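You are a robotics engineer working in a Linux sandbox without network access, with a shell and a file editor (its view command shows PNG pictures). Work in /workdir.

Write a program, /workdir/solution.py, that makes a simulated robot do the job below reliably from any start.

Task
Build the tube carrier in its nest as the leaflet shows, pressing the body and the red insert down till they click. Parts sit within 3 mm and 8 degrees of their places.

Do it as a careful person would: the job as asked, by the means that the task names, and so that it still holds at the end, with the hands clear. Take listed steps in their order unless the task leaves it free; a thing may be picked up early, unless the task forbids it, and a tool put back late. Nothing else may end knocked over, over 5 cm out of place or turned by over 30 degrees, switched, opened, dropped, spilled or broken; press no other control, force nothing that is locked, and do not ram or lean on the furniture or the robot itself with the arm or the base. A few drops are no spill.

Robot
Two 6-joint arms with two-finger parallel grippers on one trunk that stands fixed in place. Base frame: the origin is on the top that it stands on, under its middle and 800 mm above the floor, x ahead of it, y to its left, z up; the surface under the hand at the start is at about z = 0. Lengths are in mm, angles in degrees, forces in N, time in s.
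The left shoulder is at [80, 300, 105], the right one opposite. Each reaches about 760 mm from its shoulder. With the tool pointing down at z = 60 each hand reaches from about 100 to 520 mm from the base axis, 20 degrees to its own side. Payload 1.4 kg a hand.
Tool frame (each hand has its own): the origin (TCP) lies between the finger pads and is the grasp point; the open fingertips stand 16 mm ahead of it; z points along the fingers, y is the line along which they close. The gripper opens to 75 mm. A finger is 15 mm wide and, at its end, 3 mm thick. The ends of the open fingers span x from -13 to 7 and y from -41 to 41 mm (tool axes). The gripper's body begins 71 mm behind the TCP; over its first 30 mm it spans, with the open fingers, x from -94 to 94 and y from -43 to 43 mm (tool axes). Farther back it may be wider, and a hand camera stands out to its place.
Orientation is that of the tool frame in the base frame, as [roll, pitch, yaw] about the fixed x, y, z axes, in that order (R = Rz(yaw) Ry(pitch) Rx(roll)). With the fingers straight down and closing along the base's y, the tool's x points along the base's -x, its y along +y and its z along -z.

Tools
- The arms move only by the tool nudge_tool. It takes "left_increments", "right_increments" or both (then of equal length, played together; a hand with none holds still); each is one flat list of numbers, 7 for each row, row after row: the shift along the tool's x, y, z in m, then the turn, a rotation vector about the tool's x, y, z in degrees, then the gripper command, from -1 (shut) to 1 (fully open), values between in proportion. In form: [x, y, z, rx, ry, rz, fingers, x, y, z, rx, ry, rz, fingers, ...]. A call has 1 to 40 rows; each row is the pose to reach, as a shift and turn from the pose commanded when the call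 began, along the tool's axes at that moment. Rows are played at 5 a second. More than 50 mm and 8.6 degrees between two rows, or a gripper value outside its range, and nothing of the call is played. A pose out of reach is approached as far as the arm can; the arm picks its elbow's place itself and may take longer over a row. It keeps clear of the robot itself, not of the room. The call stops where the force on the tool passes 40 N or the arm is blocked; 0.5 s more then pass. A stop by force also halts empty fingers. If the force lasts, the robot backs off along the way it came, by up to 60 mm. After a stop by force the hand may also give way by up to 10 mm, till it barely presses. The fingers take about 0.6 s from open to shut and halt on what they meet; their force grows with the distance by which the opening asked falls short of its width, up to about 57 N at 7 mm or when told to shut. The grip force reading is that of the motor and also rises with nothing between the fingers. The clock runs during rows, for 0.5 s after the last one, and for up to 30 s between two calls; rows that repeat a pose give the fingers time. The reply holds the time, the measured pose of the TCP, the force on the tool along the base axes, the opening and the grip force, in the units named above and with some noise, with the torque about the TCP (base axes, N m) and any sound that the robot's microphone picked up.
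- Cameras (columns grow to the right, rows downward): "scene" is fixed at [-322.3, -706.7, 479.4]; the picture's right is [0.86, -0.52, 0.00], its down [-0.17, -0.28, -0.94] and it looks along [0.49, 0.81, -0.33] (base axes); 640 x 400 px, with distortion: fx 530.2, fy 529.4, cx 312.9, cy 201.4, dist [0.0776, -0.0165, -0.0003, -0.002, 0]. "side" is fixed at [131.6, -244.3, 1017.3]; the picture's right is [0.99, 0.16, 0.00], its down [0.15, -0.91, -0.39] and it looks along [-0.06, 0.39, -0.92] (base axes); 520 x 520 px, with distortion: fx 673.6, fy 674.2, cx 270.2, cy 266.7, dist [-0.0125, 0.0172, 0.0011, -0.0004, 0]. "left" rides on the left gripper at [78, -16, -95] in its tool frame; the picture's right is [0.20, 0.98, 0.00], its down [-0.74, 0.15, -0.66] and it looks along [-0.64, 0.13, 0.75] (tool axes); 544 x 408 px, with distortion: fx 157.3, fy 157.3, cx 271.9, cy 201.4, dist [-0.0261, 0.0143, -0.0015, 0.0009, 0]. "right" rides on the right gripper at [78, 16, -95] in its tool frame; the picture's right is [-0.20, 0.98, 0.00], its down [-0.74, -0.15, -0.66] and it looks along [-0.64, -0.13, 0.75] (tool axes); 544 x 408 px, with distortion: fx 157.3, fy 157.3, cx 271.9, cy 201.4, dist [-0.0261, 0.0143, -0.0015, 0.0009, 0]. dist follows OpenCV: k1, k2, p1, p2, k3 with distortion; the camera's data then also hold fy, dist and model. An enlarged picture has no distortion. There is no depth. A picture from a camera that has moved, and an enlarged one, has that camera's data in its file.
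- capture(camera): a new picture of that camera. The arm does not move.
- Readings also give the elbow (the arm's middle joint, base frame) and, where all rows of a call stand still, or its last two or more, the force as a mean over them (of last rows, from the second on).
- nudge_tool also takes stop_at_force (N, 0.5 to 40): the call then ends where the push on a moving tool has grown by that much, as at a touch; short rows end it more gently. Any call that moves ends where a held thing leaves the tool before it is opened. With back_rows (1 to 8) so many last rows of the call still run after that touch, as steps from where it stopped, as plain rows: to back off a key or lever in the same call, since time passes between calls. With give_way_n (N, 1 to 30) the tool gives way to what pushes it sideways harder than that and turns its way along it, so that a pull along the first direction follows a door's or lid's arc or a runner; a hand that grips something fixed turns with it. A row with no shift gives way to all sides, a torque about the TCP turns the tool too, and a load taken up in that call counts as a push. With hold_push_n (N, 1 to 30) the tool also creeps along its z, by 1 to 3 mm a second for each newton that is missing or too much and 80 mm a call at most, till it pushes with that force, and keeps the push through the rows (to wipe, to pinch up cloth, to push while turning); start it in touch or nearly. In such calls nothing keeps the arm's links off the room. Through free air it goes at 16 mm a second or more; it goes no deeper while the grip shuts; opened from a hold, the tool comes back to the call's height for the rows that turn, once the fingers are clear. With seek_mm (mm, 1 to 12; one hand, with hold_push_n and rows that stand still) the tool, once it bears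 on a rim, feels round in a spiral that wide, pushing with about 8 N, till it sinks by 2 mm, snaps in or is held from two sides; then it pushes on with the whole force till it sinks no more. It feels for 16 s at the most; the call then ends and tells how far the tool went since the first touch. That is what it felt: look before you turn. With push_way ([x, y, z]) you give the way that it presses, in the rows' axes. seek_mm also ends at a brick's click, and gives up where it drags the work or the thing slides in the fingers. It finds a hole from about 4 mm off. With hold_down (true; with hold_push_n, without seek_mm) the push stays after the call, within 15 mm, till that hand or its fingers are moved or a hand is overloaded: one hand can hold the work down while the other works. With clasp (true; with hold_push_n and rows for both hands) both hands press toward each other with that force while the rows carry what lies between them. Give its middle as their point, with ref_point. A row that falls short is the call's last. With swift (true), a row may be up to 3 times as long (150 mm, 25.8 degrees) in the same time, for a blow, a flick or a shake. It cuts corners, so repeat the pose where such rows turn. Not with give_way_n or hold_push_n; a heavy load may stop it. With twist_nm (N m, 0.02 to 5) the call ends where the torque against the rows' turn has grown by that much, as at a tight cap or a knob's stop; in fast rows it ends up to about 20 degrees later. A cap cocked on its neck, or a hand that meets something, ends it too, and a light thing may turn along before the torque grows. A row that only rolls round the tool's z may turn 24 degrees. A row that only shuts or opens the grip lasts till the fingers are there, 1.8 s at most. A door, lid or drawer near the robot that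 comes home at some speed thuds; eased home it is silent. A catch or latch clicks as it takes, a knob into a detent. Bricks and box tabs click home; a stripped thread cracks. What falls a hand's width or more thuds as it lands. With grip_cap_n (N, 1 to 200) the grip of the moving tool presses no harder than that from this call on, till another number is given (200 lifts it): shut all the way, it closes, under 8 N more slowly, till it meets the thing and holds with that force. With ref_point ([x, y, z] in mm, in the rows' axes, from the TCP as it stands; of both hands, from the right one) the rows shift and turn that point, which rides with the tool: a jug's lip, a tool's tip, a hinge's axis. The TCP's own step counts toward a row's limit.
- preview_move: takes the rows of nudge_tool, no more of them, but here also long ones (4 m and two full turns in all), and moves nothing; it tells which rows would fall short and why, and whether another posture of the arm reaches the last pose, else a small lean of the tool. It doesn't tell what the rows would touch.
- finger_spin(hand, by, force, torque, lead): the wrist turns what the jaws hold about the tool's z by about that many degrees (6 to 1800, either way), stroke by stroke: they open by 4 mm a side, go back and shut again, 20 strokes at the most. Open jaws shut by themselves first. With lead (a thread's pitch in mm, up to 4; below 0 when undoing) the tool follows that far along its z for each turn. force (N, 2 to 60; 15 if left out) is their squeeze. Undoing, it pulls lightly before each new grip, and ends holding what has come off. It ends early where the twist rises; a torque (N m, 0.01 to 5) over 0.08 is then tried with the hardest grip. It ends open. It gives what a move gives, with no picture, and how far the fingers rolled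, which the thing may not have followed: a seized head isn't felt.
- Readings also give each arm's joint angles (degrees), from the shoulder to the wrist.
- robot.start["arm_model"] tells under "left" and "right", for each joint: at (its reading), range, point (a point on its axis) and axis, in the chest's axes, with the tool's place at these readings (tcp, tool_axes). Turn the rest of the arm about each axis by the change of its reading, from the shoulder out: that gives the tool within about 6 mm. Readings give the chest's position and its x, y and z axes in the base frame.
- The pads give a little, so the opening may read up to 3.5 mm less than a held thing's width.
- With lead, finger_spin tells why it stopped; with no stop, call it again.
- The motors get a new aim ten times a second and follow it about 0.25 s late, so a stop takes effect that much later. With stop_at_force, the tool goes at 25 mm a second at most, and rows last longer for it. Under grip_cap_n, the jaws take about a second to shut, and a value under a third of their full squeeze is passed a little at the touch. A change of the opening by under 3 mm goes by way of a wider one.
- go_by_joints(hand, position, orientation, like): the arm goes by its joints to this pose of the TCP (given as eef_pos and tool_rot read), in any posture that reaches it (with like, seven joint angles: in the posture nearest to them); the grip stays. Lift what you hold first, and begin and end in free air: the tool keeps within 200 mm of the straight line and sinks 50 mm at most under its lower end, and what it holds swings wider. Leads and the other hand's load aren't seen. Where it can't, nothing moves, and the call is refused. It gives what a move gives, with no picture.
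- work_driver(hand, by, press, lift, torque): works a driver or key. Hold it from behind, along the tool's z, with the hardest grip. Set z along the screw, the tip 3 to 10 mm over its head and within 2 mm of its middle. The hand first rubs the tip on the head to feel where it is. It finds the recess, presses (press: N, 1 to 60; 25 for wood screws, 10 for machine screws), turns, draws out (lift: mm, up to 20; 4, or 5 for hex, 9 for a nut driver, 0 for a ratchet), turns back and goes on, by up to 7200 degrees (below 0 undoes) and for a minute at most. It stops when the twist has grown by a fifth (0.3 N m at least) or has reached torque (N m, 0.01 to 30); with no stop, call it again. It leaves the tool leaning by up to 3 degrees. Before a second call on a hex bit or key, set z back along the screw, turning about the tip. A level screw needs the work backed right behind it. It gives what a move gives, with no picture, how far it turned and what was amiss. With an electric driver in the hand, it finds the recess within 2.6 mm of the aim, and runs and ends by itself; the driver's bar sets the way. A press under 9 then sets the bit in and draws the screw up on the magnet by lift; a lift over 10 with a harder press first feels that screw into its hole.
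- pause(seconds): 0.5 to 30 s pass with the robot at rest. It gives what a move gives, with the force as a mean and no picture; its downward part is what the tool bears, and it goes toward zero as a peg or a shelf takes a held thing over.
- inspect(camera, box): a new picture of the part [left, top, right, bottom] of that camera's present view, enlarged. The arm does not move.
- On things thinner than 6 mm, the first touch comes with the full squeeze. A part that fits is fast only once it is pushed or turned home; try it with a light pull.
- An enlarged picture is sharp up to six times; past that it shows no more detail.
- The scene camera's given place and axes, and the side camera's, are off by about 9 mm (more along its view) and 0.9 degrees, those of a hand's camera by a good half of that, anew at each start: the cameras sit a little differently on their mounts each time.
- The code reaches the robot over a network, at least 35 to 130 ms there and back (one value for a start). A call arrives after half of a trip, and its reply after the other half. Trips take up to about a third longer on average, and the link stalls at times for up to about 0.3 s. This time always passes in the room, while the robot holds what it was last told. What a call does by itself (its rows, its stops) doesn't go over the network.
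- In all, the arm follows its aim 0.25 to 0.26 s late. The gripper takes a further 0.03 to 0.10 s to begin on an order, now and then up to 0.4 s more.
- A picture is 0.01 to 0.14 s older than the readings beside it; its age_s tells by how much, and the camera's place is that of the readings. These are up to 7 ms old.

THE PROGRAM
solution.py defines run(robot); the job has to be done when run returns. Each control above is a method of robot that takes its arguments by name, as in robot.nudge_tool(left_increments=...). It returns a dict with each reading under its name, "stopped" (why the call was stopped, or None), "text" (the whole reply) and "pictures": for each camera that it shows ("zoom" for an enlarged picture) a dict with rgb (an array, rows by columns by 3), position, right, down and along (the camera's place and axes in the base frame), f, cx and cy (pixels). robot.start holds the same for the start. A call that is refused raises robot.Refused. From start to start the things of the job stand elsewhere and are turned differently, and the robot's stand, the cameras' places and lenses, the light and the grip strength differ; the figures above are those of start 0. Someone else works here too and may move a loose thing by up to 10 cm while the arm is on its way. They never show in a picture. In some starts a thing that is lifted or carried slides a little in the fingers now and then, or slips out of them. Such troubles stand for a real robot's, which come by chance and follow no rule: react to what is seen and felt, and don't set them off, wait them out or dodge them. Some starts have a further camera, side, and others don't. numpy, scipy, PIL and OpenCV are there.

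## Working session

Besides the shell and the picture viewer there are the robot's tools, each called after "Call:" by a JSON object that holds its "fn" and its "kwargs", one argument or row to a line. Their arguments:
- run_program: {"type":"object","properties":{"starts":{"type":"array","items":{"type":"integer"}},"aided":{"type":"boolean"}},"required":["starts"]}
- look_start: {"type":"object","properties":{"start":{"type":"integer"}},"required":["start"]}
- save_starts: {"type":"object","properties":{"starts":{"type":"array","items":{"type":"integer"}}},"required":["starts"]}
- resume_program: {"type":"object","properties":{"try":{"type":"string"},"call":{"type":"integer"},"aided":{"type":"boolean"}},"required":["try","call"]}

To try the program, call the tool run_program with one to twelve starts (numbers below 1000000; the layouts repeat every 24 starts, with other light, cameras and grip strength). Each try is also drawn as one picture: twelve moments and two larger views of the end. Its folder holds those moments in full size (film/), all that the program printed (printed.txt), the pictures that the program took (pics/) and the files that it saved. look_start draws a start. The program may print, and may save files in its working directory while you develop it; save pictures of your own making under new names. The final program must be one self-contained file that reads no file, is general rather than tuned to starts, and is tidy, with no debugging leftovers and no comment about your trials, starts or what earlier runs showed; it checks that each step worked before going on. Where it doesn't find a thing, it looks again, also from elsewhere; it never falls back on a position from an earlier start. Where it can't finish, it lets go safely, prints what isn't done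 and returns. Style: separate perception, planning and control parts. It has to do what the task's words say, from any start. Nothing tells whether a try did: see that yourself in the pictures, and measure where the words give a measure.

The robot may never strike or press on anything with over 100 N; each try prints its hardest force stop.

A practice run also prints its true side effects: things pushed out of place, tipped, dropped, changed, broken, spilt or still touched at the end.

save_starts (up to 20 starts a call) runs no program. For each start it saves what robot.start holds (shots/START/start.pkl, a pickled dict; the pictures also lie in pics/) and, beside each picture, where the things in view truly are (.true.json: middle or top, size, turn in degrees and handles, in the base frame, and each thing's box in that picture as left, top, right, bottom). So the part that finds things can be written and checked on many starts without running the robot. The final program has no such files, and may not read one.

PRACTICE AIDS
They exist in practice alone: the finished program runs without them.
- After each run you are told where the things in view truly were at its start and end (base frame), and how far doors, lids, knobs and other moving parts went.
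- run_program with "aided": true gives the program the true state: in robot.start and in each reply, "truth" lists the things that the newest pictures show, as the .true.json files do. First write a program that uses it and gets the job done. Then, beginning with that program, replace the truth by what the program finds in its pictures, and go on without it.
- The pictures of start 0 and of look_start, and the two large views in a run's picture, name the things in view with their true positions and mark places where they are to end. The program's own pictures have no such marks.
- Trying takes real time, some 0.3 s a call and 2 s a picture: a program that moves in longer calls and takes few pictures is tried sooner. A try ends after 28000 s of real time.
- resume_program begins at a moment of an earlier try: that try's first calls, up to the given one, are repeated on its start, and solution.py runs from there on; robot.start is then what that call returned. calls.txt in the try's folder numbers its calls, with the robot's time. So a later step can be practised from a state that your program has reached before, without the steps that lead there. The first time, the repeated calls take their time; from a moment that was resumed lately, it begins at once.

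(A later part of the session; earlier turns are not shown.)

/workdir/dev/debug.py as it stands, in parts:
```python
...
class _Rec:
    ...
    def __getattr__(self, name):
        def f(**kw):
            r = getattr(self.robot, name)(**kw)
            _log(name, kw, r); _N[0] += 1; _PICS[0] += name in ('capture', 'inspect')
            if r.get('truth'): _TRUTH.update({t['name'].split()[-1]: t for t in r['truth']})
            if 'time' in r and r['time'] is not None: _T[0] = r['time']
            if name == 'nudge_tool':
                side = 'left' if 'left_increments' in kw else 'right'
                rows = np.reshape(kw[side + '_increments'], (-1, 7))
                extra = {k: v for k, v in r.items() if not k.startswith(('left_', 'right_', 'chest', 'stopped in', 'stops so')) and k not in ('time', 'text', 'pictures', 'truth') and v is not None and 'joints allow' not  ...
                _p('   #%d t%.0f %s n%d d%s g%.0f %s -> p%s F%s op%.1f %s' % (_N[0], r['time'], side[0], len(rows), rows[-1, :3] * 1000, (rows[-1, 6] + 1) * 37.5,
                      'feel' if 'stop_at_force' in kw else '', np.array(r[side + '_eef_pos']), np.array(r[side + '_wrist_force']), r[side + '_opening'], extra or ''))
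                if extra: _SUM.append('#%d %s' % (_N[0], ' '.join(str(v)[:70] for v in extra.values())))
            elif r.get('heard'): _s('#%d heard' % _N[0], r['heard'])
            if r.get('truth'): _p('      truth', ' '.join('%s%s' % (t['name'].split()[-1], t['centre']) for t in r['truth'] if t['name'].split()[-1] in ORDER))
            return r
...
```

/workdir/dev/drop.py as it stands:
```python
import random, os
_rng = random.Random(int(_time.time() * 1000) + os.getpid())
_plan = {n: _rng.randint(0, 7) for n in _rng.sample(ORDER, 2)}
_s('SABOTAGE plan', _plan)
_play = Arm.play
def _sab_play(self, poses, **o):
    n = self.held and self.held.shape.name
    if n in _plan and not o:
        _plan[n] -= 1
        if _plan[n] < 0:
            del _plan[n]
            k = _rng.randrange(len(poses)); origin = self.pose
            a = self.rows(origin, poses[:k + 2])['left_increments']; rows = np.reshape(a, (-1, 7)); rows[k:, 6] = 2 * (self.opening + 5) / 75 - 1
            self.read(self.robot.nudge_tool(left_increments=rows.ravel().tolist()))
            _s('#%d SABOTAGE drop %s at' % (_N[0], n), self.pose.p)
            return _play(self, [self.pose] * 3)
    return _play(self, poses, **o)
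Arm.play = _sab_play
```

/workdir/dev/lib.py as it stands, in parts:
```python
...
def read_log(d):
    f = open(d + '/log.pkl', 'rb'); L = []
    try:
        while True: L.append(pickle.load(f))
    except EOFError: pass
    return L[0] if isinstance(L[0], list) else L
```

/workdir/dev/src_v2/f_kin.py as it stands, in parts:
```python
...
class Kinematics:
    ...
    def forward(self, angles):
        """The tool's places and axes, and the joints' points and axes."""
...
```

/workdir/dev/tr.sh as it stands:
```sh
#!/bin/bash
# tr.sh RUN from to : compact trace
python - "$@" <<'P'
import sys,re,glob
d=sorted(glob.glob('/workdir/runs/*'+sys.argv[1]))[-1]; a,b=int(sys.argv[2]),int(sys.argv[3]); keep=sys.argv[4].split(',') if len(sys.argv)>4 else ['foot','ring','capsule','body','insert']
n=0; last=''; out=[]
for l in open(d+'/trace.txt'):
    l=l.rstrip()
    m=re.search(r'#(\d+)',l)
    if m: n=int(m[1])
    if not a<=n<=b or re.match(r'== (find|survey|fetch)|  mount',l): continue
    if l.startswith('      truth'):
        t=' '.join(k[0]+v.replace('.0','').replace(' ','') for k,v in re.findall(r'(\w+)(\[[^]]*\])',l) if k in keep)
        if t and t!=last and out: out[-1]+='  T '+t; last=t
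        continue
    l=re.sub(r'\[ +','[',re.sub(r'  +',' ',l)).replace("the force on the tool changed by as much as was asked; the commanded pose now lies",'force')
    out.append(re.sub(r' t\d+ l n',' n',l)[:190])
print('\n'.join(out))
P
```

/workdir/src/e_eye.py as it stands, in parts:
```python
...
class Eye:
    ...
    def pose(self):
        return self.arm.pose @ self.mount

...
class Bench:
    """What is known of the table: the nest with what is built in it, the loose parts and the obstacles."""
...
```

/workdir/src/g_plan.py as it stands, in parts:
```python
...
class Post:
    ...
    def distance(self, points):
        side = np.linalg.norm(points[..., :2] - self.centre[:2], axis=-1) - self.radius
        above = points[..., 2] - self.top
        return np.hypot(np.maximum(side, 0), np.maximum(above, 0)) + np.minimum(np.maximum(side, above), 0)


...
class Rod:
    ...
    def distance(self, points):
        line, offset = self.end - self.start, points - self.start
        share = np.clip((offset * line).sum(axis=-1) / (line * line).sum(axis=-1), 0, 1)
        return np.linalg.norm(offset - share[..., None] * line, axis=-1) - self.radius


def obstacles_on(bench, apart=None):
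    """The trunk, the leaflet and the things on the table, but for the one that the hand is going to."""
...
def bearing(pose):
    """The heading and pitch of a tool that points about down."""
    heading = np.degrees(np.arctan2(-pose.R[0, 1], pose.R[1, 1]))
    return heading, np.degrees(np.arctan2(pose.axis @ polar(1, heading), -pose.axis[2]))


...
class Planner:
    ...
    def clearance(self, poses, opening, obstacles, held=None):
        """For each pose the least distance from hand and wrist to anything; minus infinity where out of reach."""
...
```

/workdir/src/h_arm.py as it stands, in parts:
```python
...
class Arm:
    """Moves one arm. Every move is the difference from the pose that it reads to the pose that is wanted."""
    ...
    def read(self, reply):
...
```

Call:
{"fn": "run_program", "kwargs": {
  "starts": [0,1,3,4,5,6,7,8],
  "aided": true
}}

```text
start 0: the program ran to its end; ended at 253 s after 226 calls; force stops 0; side effects: none; picture: runs/029_start0/film.png
truly, at the start (base frame, mm): ribbed carrier foot middle [171.0, 138.0, 9.0], turned -89.0 degrees; brass ballast ring middle [175.0, -8.0, 6.0], turned 91.0 degrees; blue chip capsule middle [166.0, -45.0, 6.0], turned -113.0 degrees; numbered carrier body middle [37.0, 160.0, 15.0], turned -123.0 degrees; red funnel insert middle [216.0, 235.0, 14.0], turned 148.0 degrees; red plug middle [327.0, -327.0, 7.0], turned -90.0 degrees; carrier leaflet middle [407.0, 227.0, 133.0], turned -92.0 degrees; red plug middle [327.0, -263.0, 7.0], turned -90.0 degrees; blue plug middle [327.0, -393.0, 7.0], turned -90.0 degrees; green plug middle [327.0, -197.0, 7.0], turned -90.0 degrees; red lead middle [200.0, -295.0, 3.0]; green plug middle [327.0, -133.0, 7.0],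 turned -90.0 degrees; green lead middle [200.0, -165.0, 3.0]
truly, at the end (base frame, mm): ribbed carrier foot middle [134.0, 50.0, 15.0], turned -107.0 degrees; brass ballast ring middle [134.0, 50.0, 21.0], turned 117.0 degrees; blue chip capsule middle [134.0, 49.0, 21.0], turned -84.0 degrees; numbered carrier body middle [134.0, 50.0, 38.0], turned -147.0 degrees; red funnel insert middle [134.0, 50.0, 46.0], turned 47.0 degrees; red plug middle [327.0, -327.0, 7.0], turned -90.0 degrees; red plug middle [327.0, -263.0, 7.0], turned -90.0 degrees; blue plug middle [327.0, -393.0, 7.0], turned -90.0 degrees; green plug middle [327.0, -197.0, 7.0], turned -90.0 degrees; red lead middle [200.0, -295.0, 3.0]; carrier leaflet middle [407.0, 227.0, 133.0], turned -92.0 degrees; green plug middle [327.0, -133.0, 7.0], turned -90.0 degrees; green lead middle [200.0, -165.0, 3.0]
SABOTAGE plan {'ring': 6, 'capsule': 5}
#92 SABOTAGE drop ring at [132.   49.2  56.6]
#93 !! put_in: the ring is not in the fingers
#131 SABOTAGE drop capsule at [132.4  48.7  73.2]
#132 !! put_in: the capsule is not in the fingers
#176 snap
#219 snap
END calls 226 pics 81 t 253 real 574 cpu 104 mem 211

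start 1: the program ran to its end; ended at 750 s after 568 calls; force stops 0; side effects: none; picture: runs/029_start1/film.png
truly, at the start (base frame, mm): ribbed carrier foot middle [164.0, 141.0, 9.0], turned 147.0 degrees; brass ballast ring middle [288.0, 163.0, 6.0], turned -180.0 degrees; blue chip capsule middle [14.0, 114.0, 6.0], turned -116.0 degrees; numbered carrier body middle [132.0, -79.0, 15.0], turned 66.0 degrees; red funnel insert middle [250.0, 94.0, 14.0], turned 72.0 degrees; red plug middle [377.0, -327.0, 7.0], turned -90.0 degrees; red plug middle [377.0, -263.0, 7.0], turned -90.0 degrees; blue plug middle [377.0, -393.0, 7.0], turned -90.0 degrees; carrier leaflet middle [431.0, 237.0, 133.0], turned -89.0 degrees; green plug middle [377.0, -197.0, 7.0], turned -90.0 degrees; red lead middle [250.0, -295.0, 3.0]; green plug middle [377.0, -133.0, 7.0], turned -90.0 degrees; green lead middle [250.0, -165.0, 3.0]
truly, at the end (base frame, mm): ribbed carrier foot middle [182.0, 50.0, 15.0], turned 69.0 degrees; brass ballast ring middle [182.0, 50.0, 21.0], turned 120.0 degrees; blue chip capsule middle [182.0, 51.0, 21.0], turned -120.0 degrees; numbered carrier body middle [182.0, 50.0, 38.0], turned 125.0 degrees; red funnel insert middle [182.0, 50.0, 46.0], turned 125.0 degrees; red plug middle [377.0, -327.0, 7.0], turned -90.0 degrees; red plug middle [377.0, -263.0, 7.0], turned -90.0 degrees; blue plug middle [377.0, -393.0, 7.0], turned -90.0 degrees; green plug middle [377.0, -197.0, 7.0], turned -90.0 degrees; carrier leaflet middle [431.0, 237.0, 133.0], turned -89.0 degrees; red lead middle [250.0, -295.0, 3.0]; green plug middle [377.0, -133.0, 7.0], turned -90.0 degrees; green lead middle [250.0, -165.0,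 3.0]
42 N
#492 42 N
#493 42 N
#494 42 N
#496 42 N
#497 42 N
#498 42 N
#500 42 N
#501 42 N
#503 42 N
#504 42 N
#506 42 N
#507 42 N
#509 42 N
#510 42 N
#512 42 N
#514 42 N
#515 42 N
#516 stopped in row 19 (left hand): the force on the tool changed by as muc 42 N
#517 42 N
#518 42 N
#520 42 N
#524 42 N
#526 42 N
#527 42 N
#528 42 N
#530 42 N
#531 42 N
#533 42 N
#534 42 N
#535 42 N
#537 42 N
#538 42 N
#539 42 N
#540 42 N
#542 42 N
#543 42 N
#545 42 N
#547 42 N
#549 42 N
#550 42 N
#551 42 N
#553 42 N
#554 42 N
#555 42 N
#557 42 N
#559 42 N
#561 snap 42 N
#562 42 N
#563 42 N
#564 42 N
#566 42 N
#568 42 N
END calls 568 pics 179 t 750 real 1461 cpu 336 mem 192

start 3: the program ran to its end; ended at 843 s after 509 calls; force stops 0; side effects: none; picture: runs/029_start3/film.png
truly, at the start (base frame, mm): ribbed carrier foot middle [186.0, 93.0, 9.0], turned 175.0 degrees; brass ballast ring middle [177.0, 147.0, 6.0], turned 118.0 degrees; blue chip capsule middle [196.0, -33.0, 6.0], turned 46.0 degrees; numbered carrier body middle [119.0, 175.0, 15.0], turned -113.0 degrees; red funnel insert middle [158.0, -106.0, 14.0], turned 94.0 degrees; red plug middle [327.0, -313.0, 7.0], turned -90.0 degrees; green plug middle [327.0, -247.0, 7.0], turned -90.0 degrees; red plug middle [327.0, -377.0, 7.0], turned -90.0 degrees; green plug middle [327.0, -183.0, 7.0], turned -90.0 degrees; red lead middle [200.0, -345.0, 3.0]; green lead middle [200.0, -215.0, 3.0]; blue plug middle [327.0, -443.0, 7.0], turned -90.0 degrees; carrier leaflet middle [357.0, 224.0, 133.0], turned -93.0 degrees; label roll middle [591.0, 643.0, 147.0], turned -180.0 degrees
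truly, at the end (base frame, mm): ribbed carrier foot middle [133.0, 0.0, 15.0], turned 154.0 degrees; brass ballast ring middle [133.0, -1.0, 21.0], turned 158.0 degrees; blue chip capsule middle [133.0, -1.0, 29.0], turned 56.0 degrees; numbered carrier body middle [119.0, 175.0, 15.0], turned -113.0 degrees; red funnel insert middle [158.0, -106.0, 14.0], turned 94.0 degrees; red plug middle [327.0, -313.0, 7.0], turned -90.0 degrees; green plug middle [327.0, -247.0, 7.0], turned -90.0 degrees; red plug middle [327.0, -377.0, 7.0], turned -90.0 degrees; carrier leaflet middle [357.0, 224.0, 133.0], turned -93.0 degrees; green plug middle [327.0, -183.0, 7.0], turned -90.0 degrees; red lead middle [200.0, -345.0, 3.0]; green lead middle [200.0, -215.0, 3.0]; blue plug middle [327.0, -443.0, 7.0], turned -90.0 degrees
Not put in: capsule, body, insert (cannot find the capsule).
False
#264 check_seat capsule False
#302 !! find: cannot find the capsule
#304 check_seat capsule False
#305 check_seat capsule False
#342 !! find: cannot find the capsule
#344 check_seat capsule False
#345 check_seat capsule False
#382 !! find: cannot find the capsule
#384 check_seat capsule False
#385 check_seat capsule False
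#423 !! find: cannot find the capsule
#425 check_seat capsule False
#426 check_seat capsule False
#464 !! find: cannot find the capsule
#467 check_seat capsule False
#468 check_seat capsule False
#506 !! find: cannot find the capsule
#506 !! add: cannot find the capsule
END calls 509 pics 264 t 843 real 1821 cpu 515 mem 175

start 4: the program ran to its end; ended at 306 s after 308 calls; force stops 0; side effects: none; picture: runs/029_start4/film.png
truly, at the start (base frame, mm): ribbed carrier foot middle [231.0, 44.0, 9.0], turned 74.0 degrees; brass ballast ring middle [53.0, 68.0, 6.0], turned 151.0 degrees; blue chip capsule middle [111.0, 142.0, 6.0], turned -144.0 degrees; numbered carrier body middle [222.0, 241.0, 15.0], turned 166.0 degrees; red funnel insert middle [190.0, 342.0, 14.0], turned -19.0 degrees; carrier leaflet middle [408.0, 328.0, 133.0], turned -92.0 degrees; blue plug middle [377.0, -293.0, 7.0], turned -90.0 degrees; red plug middle [377.0, -227.0, 7.0], turned -90.0 degrees; red plug middle [377.0, -163.0, 7.0], turned -90.0 degrees; red lead middle [250.0, -195.0, 3.0]; green plug middle [377.0, -97.0, 7.0], turned -90.0 degrees; green plug middle [377.0, -33.0, 7.0], turned -90.0 degrees; green lead middle [250.0, -65.0, 3.0]
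truly, at the end (base frame, mm): ribbed carrier foot middle [182.0, 150.0, 15.0], turned 91.0 degrees; brass ballast ring middle [181.0, 150.0, 21.0], turned 167.0 degrees; blue chip capsule middle [181.0, 150.0, 21.0], turned -150.0 degrees; numbered carrier body middle [182.0, 150.0, 38.0], turned -175.0 degrees; red funnel insert middle [182.0, 150.0, 46.0], turned -124.0 degrees; blue plug middle [377.0, -293.0, 7.0], turned -90.0 degrees; red plug middle [377.0, -227.0, 7.0], turned -90.0 degrees; carrier leaflet middle [408.0, 328.0, 133.0], turned -92.0 degrees; red plug middle [377.0, -163.0, 7.0], turned -90.0 degrees; red lead middle [250.0, -195.0, 3.0]; green plug middle [377.0, -97.0, 7.0], turned -90.0 degrees; green plug middle [377.0, -33.0, 7.0], turned -90.0 degrees; green lead middle [250.0, -65.0, 3.0]
SABOTAGE plan {'ring': 2, 'body': 5}
#96 SABOTAGE drop ring at [134.2 106.6 108.8]
#97 !! place: the ring is not in the fingers
#238 SABOTAGE drop body at [180.3 153.3  67.4]
#253 snap
#301 snap
END calls 308 pics 101 t 306 real 674 cpu 107 mem 171

start 5: the program ran to its end; ended at 350 s after 302 calls; force stops 0; side effects: none; picture: runs/029_start5/film.png
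truly, at the start (base frame, mm): ribbed carrier foot middle [274.0, 334.0, 9.0], turned 32.0 degrees; brass ballast ring middle [305.0, 142.0, 6.0], turned -77.0 degrees; blue chip capsule middle [268.0, 146.0, 6.0], turned 161.0 degrees; numbered carrier body middle [173.0, 244.0, 15.0], turned 56.0 degrees; red funnel insert middle [223.0, 57.0, 14.0], turned -128.0 degrees; blue plug middle [377.0, -293.0, 7.0], turned -90.0 degrees; red plug middle [377.0, -227.0, 7.0], turned -90.0 degrees; carrier leaflet middle [461.0, 305.0, 133.0], turned -89.0 degrees; red plug middle [377.0, -163.0, 7.0], turned -90.0 degrees; red lead middle [250.0, -195.0, 3.0]; green plug middle [377.0, -97.0, 7.0], turned -90.0 degrees; green plug middle [377.0, -33.0, 7.0], turned -90.0 degrees; green lead middle [250.0, -65.0, 3.0]
truly, at the end (base frame, mm): ribbed carrier foot middle [183.0, 149.0, 15.0], turned -30.0 degrees; brass ballast ring middle [183.0, 149.0, 21.0], turned -54.0 degrees; blue chip capsule middle [183.0, 149.0, 21.0], turned -166.0 degrees; numbered carrier body middle [183.0, 149.0, 38.0], turned 22.0 degrees; red funnel insert middle [183.0, 149.0, 46.0], turned -91.0 degrees; blue plug middle [377.0, -293.0, 7.0], turned -90.0 degrees; red plug middle [377.0, -227.0, 7.0], turned -90.0 degrees; red plug middle [377.0, -163.0, 7.0], turned -90.0 degrees; red lead middle [250.0, -195.0, 3.0]; carrier leaflet middle [461.0, 305.0, 133.0], turned -89.0 degrees; green plug middle [377.0, -97.0, 7.0], turned -90.0 degrees; green plug middle [377.0, -33.0, 7.0], turned -90.0 degrees; green lead middle [250.0, -65.0, 3.0]
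SABOTAGE plan {'body': 7, 'foot': 4}
#41 SABOTAGE drop foot at [178.2 144.8  59. ]
#42 !! put_in: the foot is not in the fingers
#119 stopped in row 4 (left hand): the held thing left the tool; the comman
#119 !! pick: the capsule is not in the fingers
#145 stopped in row 13 (left hand): the force on the tool changed by as muc
#156 stopped in row 14 (left hand): the force on the tool changed by as muc
#237 SABOTAGE drop body at [178.3 145.2  67.2]
#249 snap
#295 snap
END calls 302 pics 108 t 350 real 774 cpu 137 mem 171

start 6: the program ran to its end; ended at 297 s after 293 calls; force stops 0; side effects: none; picture: runs/029_start6/film.png
truly, at the start (base frame, mm): ribbed carrier foot middle [0.0, 160.0, 9.0], turned 123.0 degrees; brass ballast ring middle [215.0, -45.0, 6.0], turned -23.0 degrees; blue chip capsule middle [270.0, 19.0, 6.0], turned 84.0 degrees; numbered carrier body middle [207.0, 236.0, 15.0], turned -63.0 degrees; red funnel insert middle [148.0, 182.0, 14.0], turned 129.0 degrees; red plug middle [327.0, -327.0, 7.0], turned -90.0 degrees; red plug middle [327.0, -263.0, 7.0], turned -90.0 degrees; carrier leaflet middle [404.0, 211.0, 133.0], turned -92.0 degrees; blue plug middle [327.0, -393.0, 7.0], turned -90.0 degrees; green plug middle [327.0, -197.0, 7.0], turned -90.0 degrees; red lead middle [200.0, -295.0, 3.0]; green plug middle [327.0, -133.0, 7.0], turned -90.0 degrees; green lead middle [200.0, -165.0, 3.0]
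truly, at the end (base frame, mm): ribbed carrier foot middle [132.0, 49.0, 15.0], turned -158.0 degrees; brass ballast ring middle [133.0, 49.0, 21.0], turned -31.0 degrees; blue chip capsule middle [132.0, 50.0, 21.0], turned 75.0 degrees; numbered carrier body middle [132.0, 49.0, 38.0], turned -106.0 degrees; red funnel insert middle [132.0, 49.0, 46.0], turned 106.0 degrees; red plug middle [327.0, -327.0, 7.0], turned -90.0 degrees; red plug middle [327.0, -263.0, 7.0], turned -90.0 degrees; blue plug middle [327.0, -393.0, 7.0], turned -90.0 degrees; green plug middle [327.0, -197.0, 7.0], turned -90.0 degrees; red lead middle [200.0, -295.0, 3.0]; carrier leaflet middle [404.0, 211.0, 133.0], turned -92.0 degrees; green plug middle [327.0, -133.0, 7.0], turned -90.0 degrees; green lead middle [200.0, -165.0, 3.0]
SABOTAGE plan {'capsule': 1, 'ring': 5}
#107 SABOTAGE drop ring at [130.7  48.8  70.9]
#108 !! put_in: the ring is not in the fingers
#137 SABOTAGE drop capsule at [266.8  17.9  89.5]
#138 !! pick: the capsule is not in the fingers
#237 snap
#286 snap
END calls 293 pics 96 t 297 real 672 cpu 110 mem 191

start 7: the program ran to its end; ended at 458 s after 389 calls; force stops 0; side effects: none; picture: runs/029_start7/film.png
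truly, at the start (base frame, mm): ribbed carrier foot middle [180.0, 195.0, 9.0], turned 0.0 degrees; brass ballast ring middle [148.0, -65.0, 6.0], turned 106.0 degrees; blue chip capsule middle [152.0, -128.0, 6.0], turned -4.0 degrees; numbered carrier body middle [212.0, 124.0, 15.0], turned -46.0 degrees; red funnel insert middle [243.0, 209.0, 14.0], turned 153.0 degrees; red plug middle [377.0, -327.0, 7.0], turned -90.0 degrees; red plug middle [377.0, -263.0, 7.0], turned -90.0 degrees; blue plug middle [377.0, -393.0, 7.0], turned -90.0 degrees; green plug middle [377.0, -197.0, 7.0], turned -90.0 degrees; red lead middle [250.0, -295.0, 3.0]; carrier leaflet middle [458.0, 169.0, 133.0], turned -77.0 degrees; green plug middle [377.0, -133.0, 7.0], turned -90.0 degrees; green lead middle [250.0, -165.0, 3.0]
truly, at the end (base frame, mm): ribbed carrier foot middle [184.0, 50.0, 15.0], turned -78.0 degrees; brass ballast ring middle [184.0, 50.0, 21.0], turned 116.0 degrees; blue chip capsule middle [183.0, 50.0, 21.0], turned 25.0 degrees; numbered carrier body middle [184.0, 50.0, 38.0], turned -46.0 degrees; red funnel insert middle [184.0, 50.0, 46.0], turned 86.0 degrees; red plug middle [377.0, -327.0, 7.0], turned -90.0 degrees; red plug middle [377.0, -263.0, 7.0], turned -90.0 degrees; blue plug middle [377.0, -393.0, 7.0], turned -90.0 degrees; green plug middle [377.0, -197.0, 7.0], turned -90.0 degrees; red lead middle [250.0, -295.0, 3.0]; green plug middle [377.0, -133.0, 7.0], turned -90.0 degrees; green lead middle [250.0, -165.0, 3.0]; carrier leaflet middle [458.0, 169.0, 133.0], turned -77.0 degrees
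SABOTAGE plan {'capsule': 2, 'body': 7}
#155 SABOTAGE drop capsule at [171.4 -34.  106.2]
#156 !! place: the capsule is not in the fingers
#182 stopped in row 11 (left hand): the force on the tool changed by as muc
#186 !! grip: the fingers missed the capsule
#207 stopped in row 12 (left hand): the force on the tool changed by as muc
#216 stopped in row 13 (left hand): the held thing left the tool; the comma thud
#216 !! set_down: the capsule is not in the fingers
#309 SABOTAGE drop body at [175.1  49.4  69.4]
#320 snap
#334 !! grip: the insert has moved
#382 snap
END calls 389 pics 135 t 458 real 992 cpu 167 mem 203

start 8: the program ran to its end; ended at 506 s after 381 calls; force stops 0; side effects: none; picture: runs/029_start8/film.png
truly, at the start (base frame, mm): ribbed carrier foot middle [244.0, 221.0, 9.0], turned -92.0 degrees; brass ballast ring middle [261.0, 317.0, 6.0], turned -140.0 degrees; blue chip capsule middle [79.0, -51.0, 6.0], turned -12.0 degrees; numbered carrier body middle [261.0, 87.0, 15.0], turned 161.0 degrees; red funnel insert middle [79.0, 41.0, 14.0], turned 115.0 degrees; red plug middle [377.0, -277.0, 7.0], turned -90.0 degrees; blue plug middle [377.0, -343.0, 7.0], turned -90.0 degrees; red plug middle [377.0, -213.0, 7.0], turned -90.0 degrees; carrier leaflet middle [464.0, 250.0, 133.0], turned -90.0 degrees; green plug middle [377.0, -147.0, 7.0], turned -90.0 degrees; red lead middle [250.0, -245.0, 3.0]; green plug middle [377.0, -83.0, 7.0], turned -90.0 degrees; green lead middle [250.0, -115.0, 3.0]
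truly, at the end (base frame, mm): ribbed carrier foot middle [183.0, 99.0, 15.0], turned -100.0 degrees; brass ballast ring middle [183.0, 99.0, 21.0], turned 156.0 degrees; blue chip capsule middle [182.0, 99.0, 21.0], turned -90.0 degrees; numbered carrier body middle [183.0, 99.0, 38.0], turned 119.0 degrees; red funnel insert middle [183.0, 99.0, 46.0], turned 111.0 degrees; red plug middle [377.0, -277.0, 7.0], turned -90.0 degrees; blue plug middle [377.0, -343.0, 7.0], turned -90.0 degrees; red plug middle [377.0, -213.0, 7.0], turned -90.0 degrees; green plug middle [377.0, -147.0, 7.0], turned -90.0 degrees; red lead middle [250.0, -245.0, 3.0]; carrier leaflet middle [464.0, 250.0, 133.0], turned -90.0 degrees; green plug middle [377.0, -83.0, 7.0], turned -90.0 degrees; green lead middle [250.0, -115.0, 3.0]
SABOTAGE plan {'ring': 5, 'insert': 3}
#94 SABOTAGE drop ring at [186.  106.   69.7]
#95 !! put_in: the ring is not in the fingers
#110 !! grip: the capsule has moved
#217 snap
#258 SABOTAGE drop insert at [191.4 103.  118. ]
#259 !! put_in: the insert is not in the fingers
#297 stopped in row 12 (left hand): the force on the tool changed by as muc
#329 stopped in row 18 (left hand): the force on the tool changed by as muc
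#373 snap
END calls 381 pics 122 t 506 real 1101 cpu 223 mem 208
```

```bash
cd /workdir; sed -i "s/k not in ('time', 'text', 'pictures', 'truth')/k not in ('time', 'text', 'pictures', 'truth') and 'hardest' not in k/" dev/debug.py; grep -n "!!\|SABOT\|stopped\|heard" runs/029_start1/trace.txt | cut -c1-60,100-260 | head -12 | cut -c1-170; grep -m1 -o "{[^{]*42 N.*" runs/029_start1/trace.txt | cut -c1-400;  grep "!!\|SABOT\|stopped" runs/029_start3/trace.txt | cut -c1-100 | head -6
```

```text
1:SABOTAGE plan {'body': 4, 'foot': 7}
112:#51 SABOTAGE drop foot at [196.5  69.2  47.1]
115:#52 !! put_in: the foot is not in the fingers
308:   #138 t152 l n8 d[-152.6   88.7   -9.1] g0  -> p[193. 'stopped': 'stopped in row 8 (left hand): the held thing left the tool; the commanded pose is now the measured
310:#138 !! place: the capsule is not in the fingers
356:   #158 t188 l n20 d[ 11.6 -82.7  20.8] g28  -> p[ 51.8 'stopped': "stopped in row 13 (left hand): the arm was blocked (forearm on the robot's body); the commanded po
358:#158 !! get_over: the way is blocked
406:   #178 t212 l n15 d[18.3  0.3 21.2] g28 feel -> p[  8.2topped': "stopped in row 9 (left hand): the force on the tool changed by as much as was asked; the commanded p
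417:#182 !! grip: the fingers missed the capsule
479:   #208 t265 l n13 d[-8.8  0.1 23.6] g28 feel -> p[-12.6{'stopped': "stopped in row 12 (left hand): the force on the tool changed by as much as was asked; the command
502:   #219 t288 l n28 d[36.9 -0.4 40.7] g0 feel -> p[181.4 'stopped': "stopped in row 18 (left hand): the force on the tool changed by as much as was asked; the commande
557:#243 !! grip: the capsule has moved
{'stopped': "stopped in row 13 (left hand): the arm was blocked (forearm on the robot's body); the commanded pose is now the measured one", 'the left forearm leant on something, up to 42 N': '', 'hardest press of base, trunk or arm so far': '42 N'}
SABOTAGE plan {'foot': 6, 'capsule': 7}
#74 SABOTAGE drop foot at [112.2 -17.5  52.4]
#75 !! put_in: the foot is not in the fingers
#217 SABOTAGE drop capsule at [110.7 -12.8  61.5]
#218 !! put_in: the capsule is not in the fingers
#260 !! find: cannot find the capsule
```

```bash
cd /workdir; dev/tr.sh 029_start1 150 184 capsule | grep -v 'n1 d' | cut -c1-175; python - <<'E'
exec(open('/workdir/dev/lib.py').read())
L=read_log('/workdir/runs/029_start1')
class R: start=L[0][2]
arm=Arm(R,'left'); obs=obstacles_on(Bench())
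for n in range(150,160):
    if L[n][0]=='nudge_tool':
        r=L[n][2]; arm.read(r); J=arm.kinematics.forward(arm.angles[None])[2][0]
        print(n,arm.pose.p,np.round(bearing(arm.pose)),arm.angles,'J3',J[3].round(),'J4',J[4].round(),'d',obs[2].distance(J[2:]).round(),arm.planner.clearance([arm.pose],28,obs))
    if L[n][0]=='preview_move': print(n,L[n][2]['text'][:100])
E
```

```text
 #152 n7 d[43.2 -117.5 0.8] g75 -> p[77.7 119.1 121.1] F[0.3 0.6 0.4] op74.8  T c[-17,93,6]
 #155 identify [('capsule', 0.84)] [-1. 118. 0.] -> None
 #156 recognise near [-3. 115. 4.7] -> capsule p[-6.4 117.7 12.8] lean[57.2 2.5] sup 0.74 axis [10. 0.4 0.1] mid [-0.4 118. 12.8] ev 5
 way [194.6 -110.4 105. -67.1 -22. ] clear 27 merit 12 open 28
 #158 n20 d[11.6 -82.7 20.8] g28 -> p[51.8 108.3 123.7] F[0.8 -0.6 -0.4] op28.0 {'stopped': "stopped in row 13 (left hand): the arm was blocked (forearm on the robot's body); 
#158 !! get_over: the way is blocked
== recover #158 t188
 #159 n2 d[0. 0. -0.] g40 -> p[52. 108.5 123.8] F[1. -1.8 -0.1] op39.8 {'the left forearm leant on something, up to 4 N': '', 'hardest press of base, trunk or arm so far': '42
== pick capsule #159 t189
== get_over capsule #159 t189
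 way [188.8 -105.8 105. -71.7 33. ] clear 19 merit 10 open 28
 #161 n9 d[-24.7 -37.2 18.4] g28 -> p[6.7 125.3 108.2] F[-1.4 0.7 0. ] op27.9 {'the left forearm leant on something, up to 4 N': '', 'hardest press of base, trunk or arm so fa
 #164 recognise near [-0.4 118. 12.8] -> capsule p[-1.1 116.2 7.1] lean[57.2 2.7] sup 0.73 axis [10. 0.5 -0.4] mid [4.9 116.5 6.9] ev 6
 refreshed trunk trunk p[0. 0. 0.] lean[0. 0.] sup 0.00 clutter [] leaflet [327. 305.7 3.3]
 way [188.3 -103.5 105. -73.7 42. ] clear 17 merit 10 open 28
 #166 n2 d[5.5 3.7 -5.1] g28 -> p[16.1 114.1 105.8] F[-0.2 -0.8 0.5] op27.9 {'hardest press of base, trunk or arm so far': '42 N'}
== grip #166 t201
 #167 look capsule p[-4.1 115.9 7.1] lean[57.2 2.6] sup 0.71 in tool [51.2 -4.2 86.7]
 #168 n3 d[35.3 -3.8 43.9] g28 -> p[13.2 118. 50.1] F[0.3 0.3 0.8] op27.9 {'hardest press of base, trunk or arm so far': '42 N'}
 #171 look capsule p[-8.4 112. 5.2] lean[57.2 2.5] sup 0.67 in tool [13.3 3.8 47.2]
 #174 look capsule p[-8.3 110.5 5. ] lean[57.2 2.3] sup 0.66 in tool [7.4 0.6 33. ]
 #177 look capsule p[-9.3 109.9 4.9] lean[57.2 2.1] sup 0.64 in tool [5. 0.5 31.8]
 #178 n15 d[18.3 0.3 21.2] g28 feel -> p[8.2 111.9 18.3] F[0.2 0.1 1. ] op27.9 {'stopped': "stopped in row 9 (left hand): force on the row's line, as far along as the tool got
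 #180 look capsule p[-7.5 110. 5.9] lean[57.2 1.8] sup 0.62 in tool [-3.1 2.1 20. ]
 #182 n2 d[-0. 0. 0.] g0 -> p[16.8 112.7 19.7] F[-0.4 -0.5 0.2] op0.0 {'hardest press of base, trunk or arm so far': '42 N'}  T c[-32,93,6]
 shut False op 0.0 want 11.8 False
#182 !! grip: the fingers missed the capsule
== recover #182 t216
 #183 n2 d[-0. 0. 0.] g22 -> p[16.8 112.8 19.6] F[-0.1 0.4 0.9] op21.9 {'hardest press of base, trunk or arm so far': '42 N'}
 #184 n5 d[-57.8 0.2 -62.9] g22 -> p[18.7 112.8 103.2] F[-1. 1.5 -1.4] op21.9 {'hardest press of base, trunk or arm so far': '42 N'}
== pick capsule #184 t218
== get_over capsule #184 t218
 way [192.4 -102.7 105. 104.6 -35. ] clear 21 merit 11 open 28
151 every row is in reach
152 [ 77.7 119.1 121.1] [-84.  -1.] [ 84.7  -9.5 114.3  75.9  90.3   0.2] J3 [ 81.  72. 361.] J4 [ 85.  34. 286.] d [335. 166. 130. 129.] [48.63]
153 [ 75.5 113.2 126.2] [-85.   1.] [ 85.3  -9.4 112.8  76.   90.2   0.2] J3 [ 79.  72. 367.] J4 [ 82.  32. 293.] d [335. 166. 130. 128.] [50.28]
157 every row is in reach
158 [ 51.8 108.3 123.7] [-138.    2.] [100.7 -13.2 116.2  73.9  90.3 -36.9] J3 [ 21.  92. 365.] J4 [ 12.  49. 294.] d [353. 129.  76.  93.] [13.87]
159 [ 52.  108.5 123.8] [-138.    2.] [100.7 -13.2 116.2  74.   90.4 -36.9] J3 [ 21.  92. 365.] J4 [ 12.  49. 294.] d [353. 129.  76.  93.] [13.85]
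```

```bash
cd /workdir; ls; wc -l src/*.py; ls dev | head -100
```

```text
__pycache__
dev
pics
runs
shots
solution.py
src
start0
  105 src/a_base.py
  126 src/b_shapes.py
  277 src/c_fit.py
  133 src/d_detect.py
  241 src/e_eye.py
   45 src/f_kin.py
  257 src/g_plan.py
  131 src/h_arm.py
  325 src/i_job.py
 1640 total
a.png
an1.py
an10.py
an11.py
an12.py
an13.py
an14.py
an15.py
an16.py
an17.py
an18.py
an19.py
an2.py
an20.py
an21.py
an22.py
an23.py
an24.py
an25.py
an26.py
an27.py
an28.py
an29.py
an3.py
an30.py
an31.py
an32.py
an33.py
an34.py
an35.py
an4.py
an5.py
an6.py
an7.py
an8.py
an9.py
apex.pkl
b.png
bench.py
bench2.py
c.png
debug.py
drop.py
e1.py
e2.py
e3.py
e4.py
e5.py
e6.py
e7.py
e8.py
e9.py
ed.py
fing.py
fing2.py
fing3.py
fit0.py
geo.py
hooks.py
keep.pkl
kin.py
lib.py
lib0.py
mk.sh
mounts.pkl
names.py
o1.txt
o2.txt
obs.pkl
pop.py
raw.py
replay.py
sheet.py
sheet_left_0.png
sheet_left_1.png
sheet_scene_0.png
sheet_scene_1.png
sheet_side_0.png
sheet_side_1.png
show.py
src_v1
src_v2
tr.sh
truths.pkl
```

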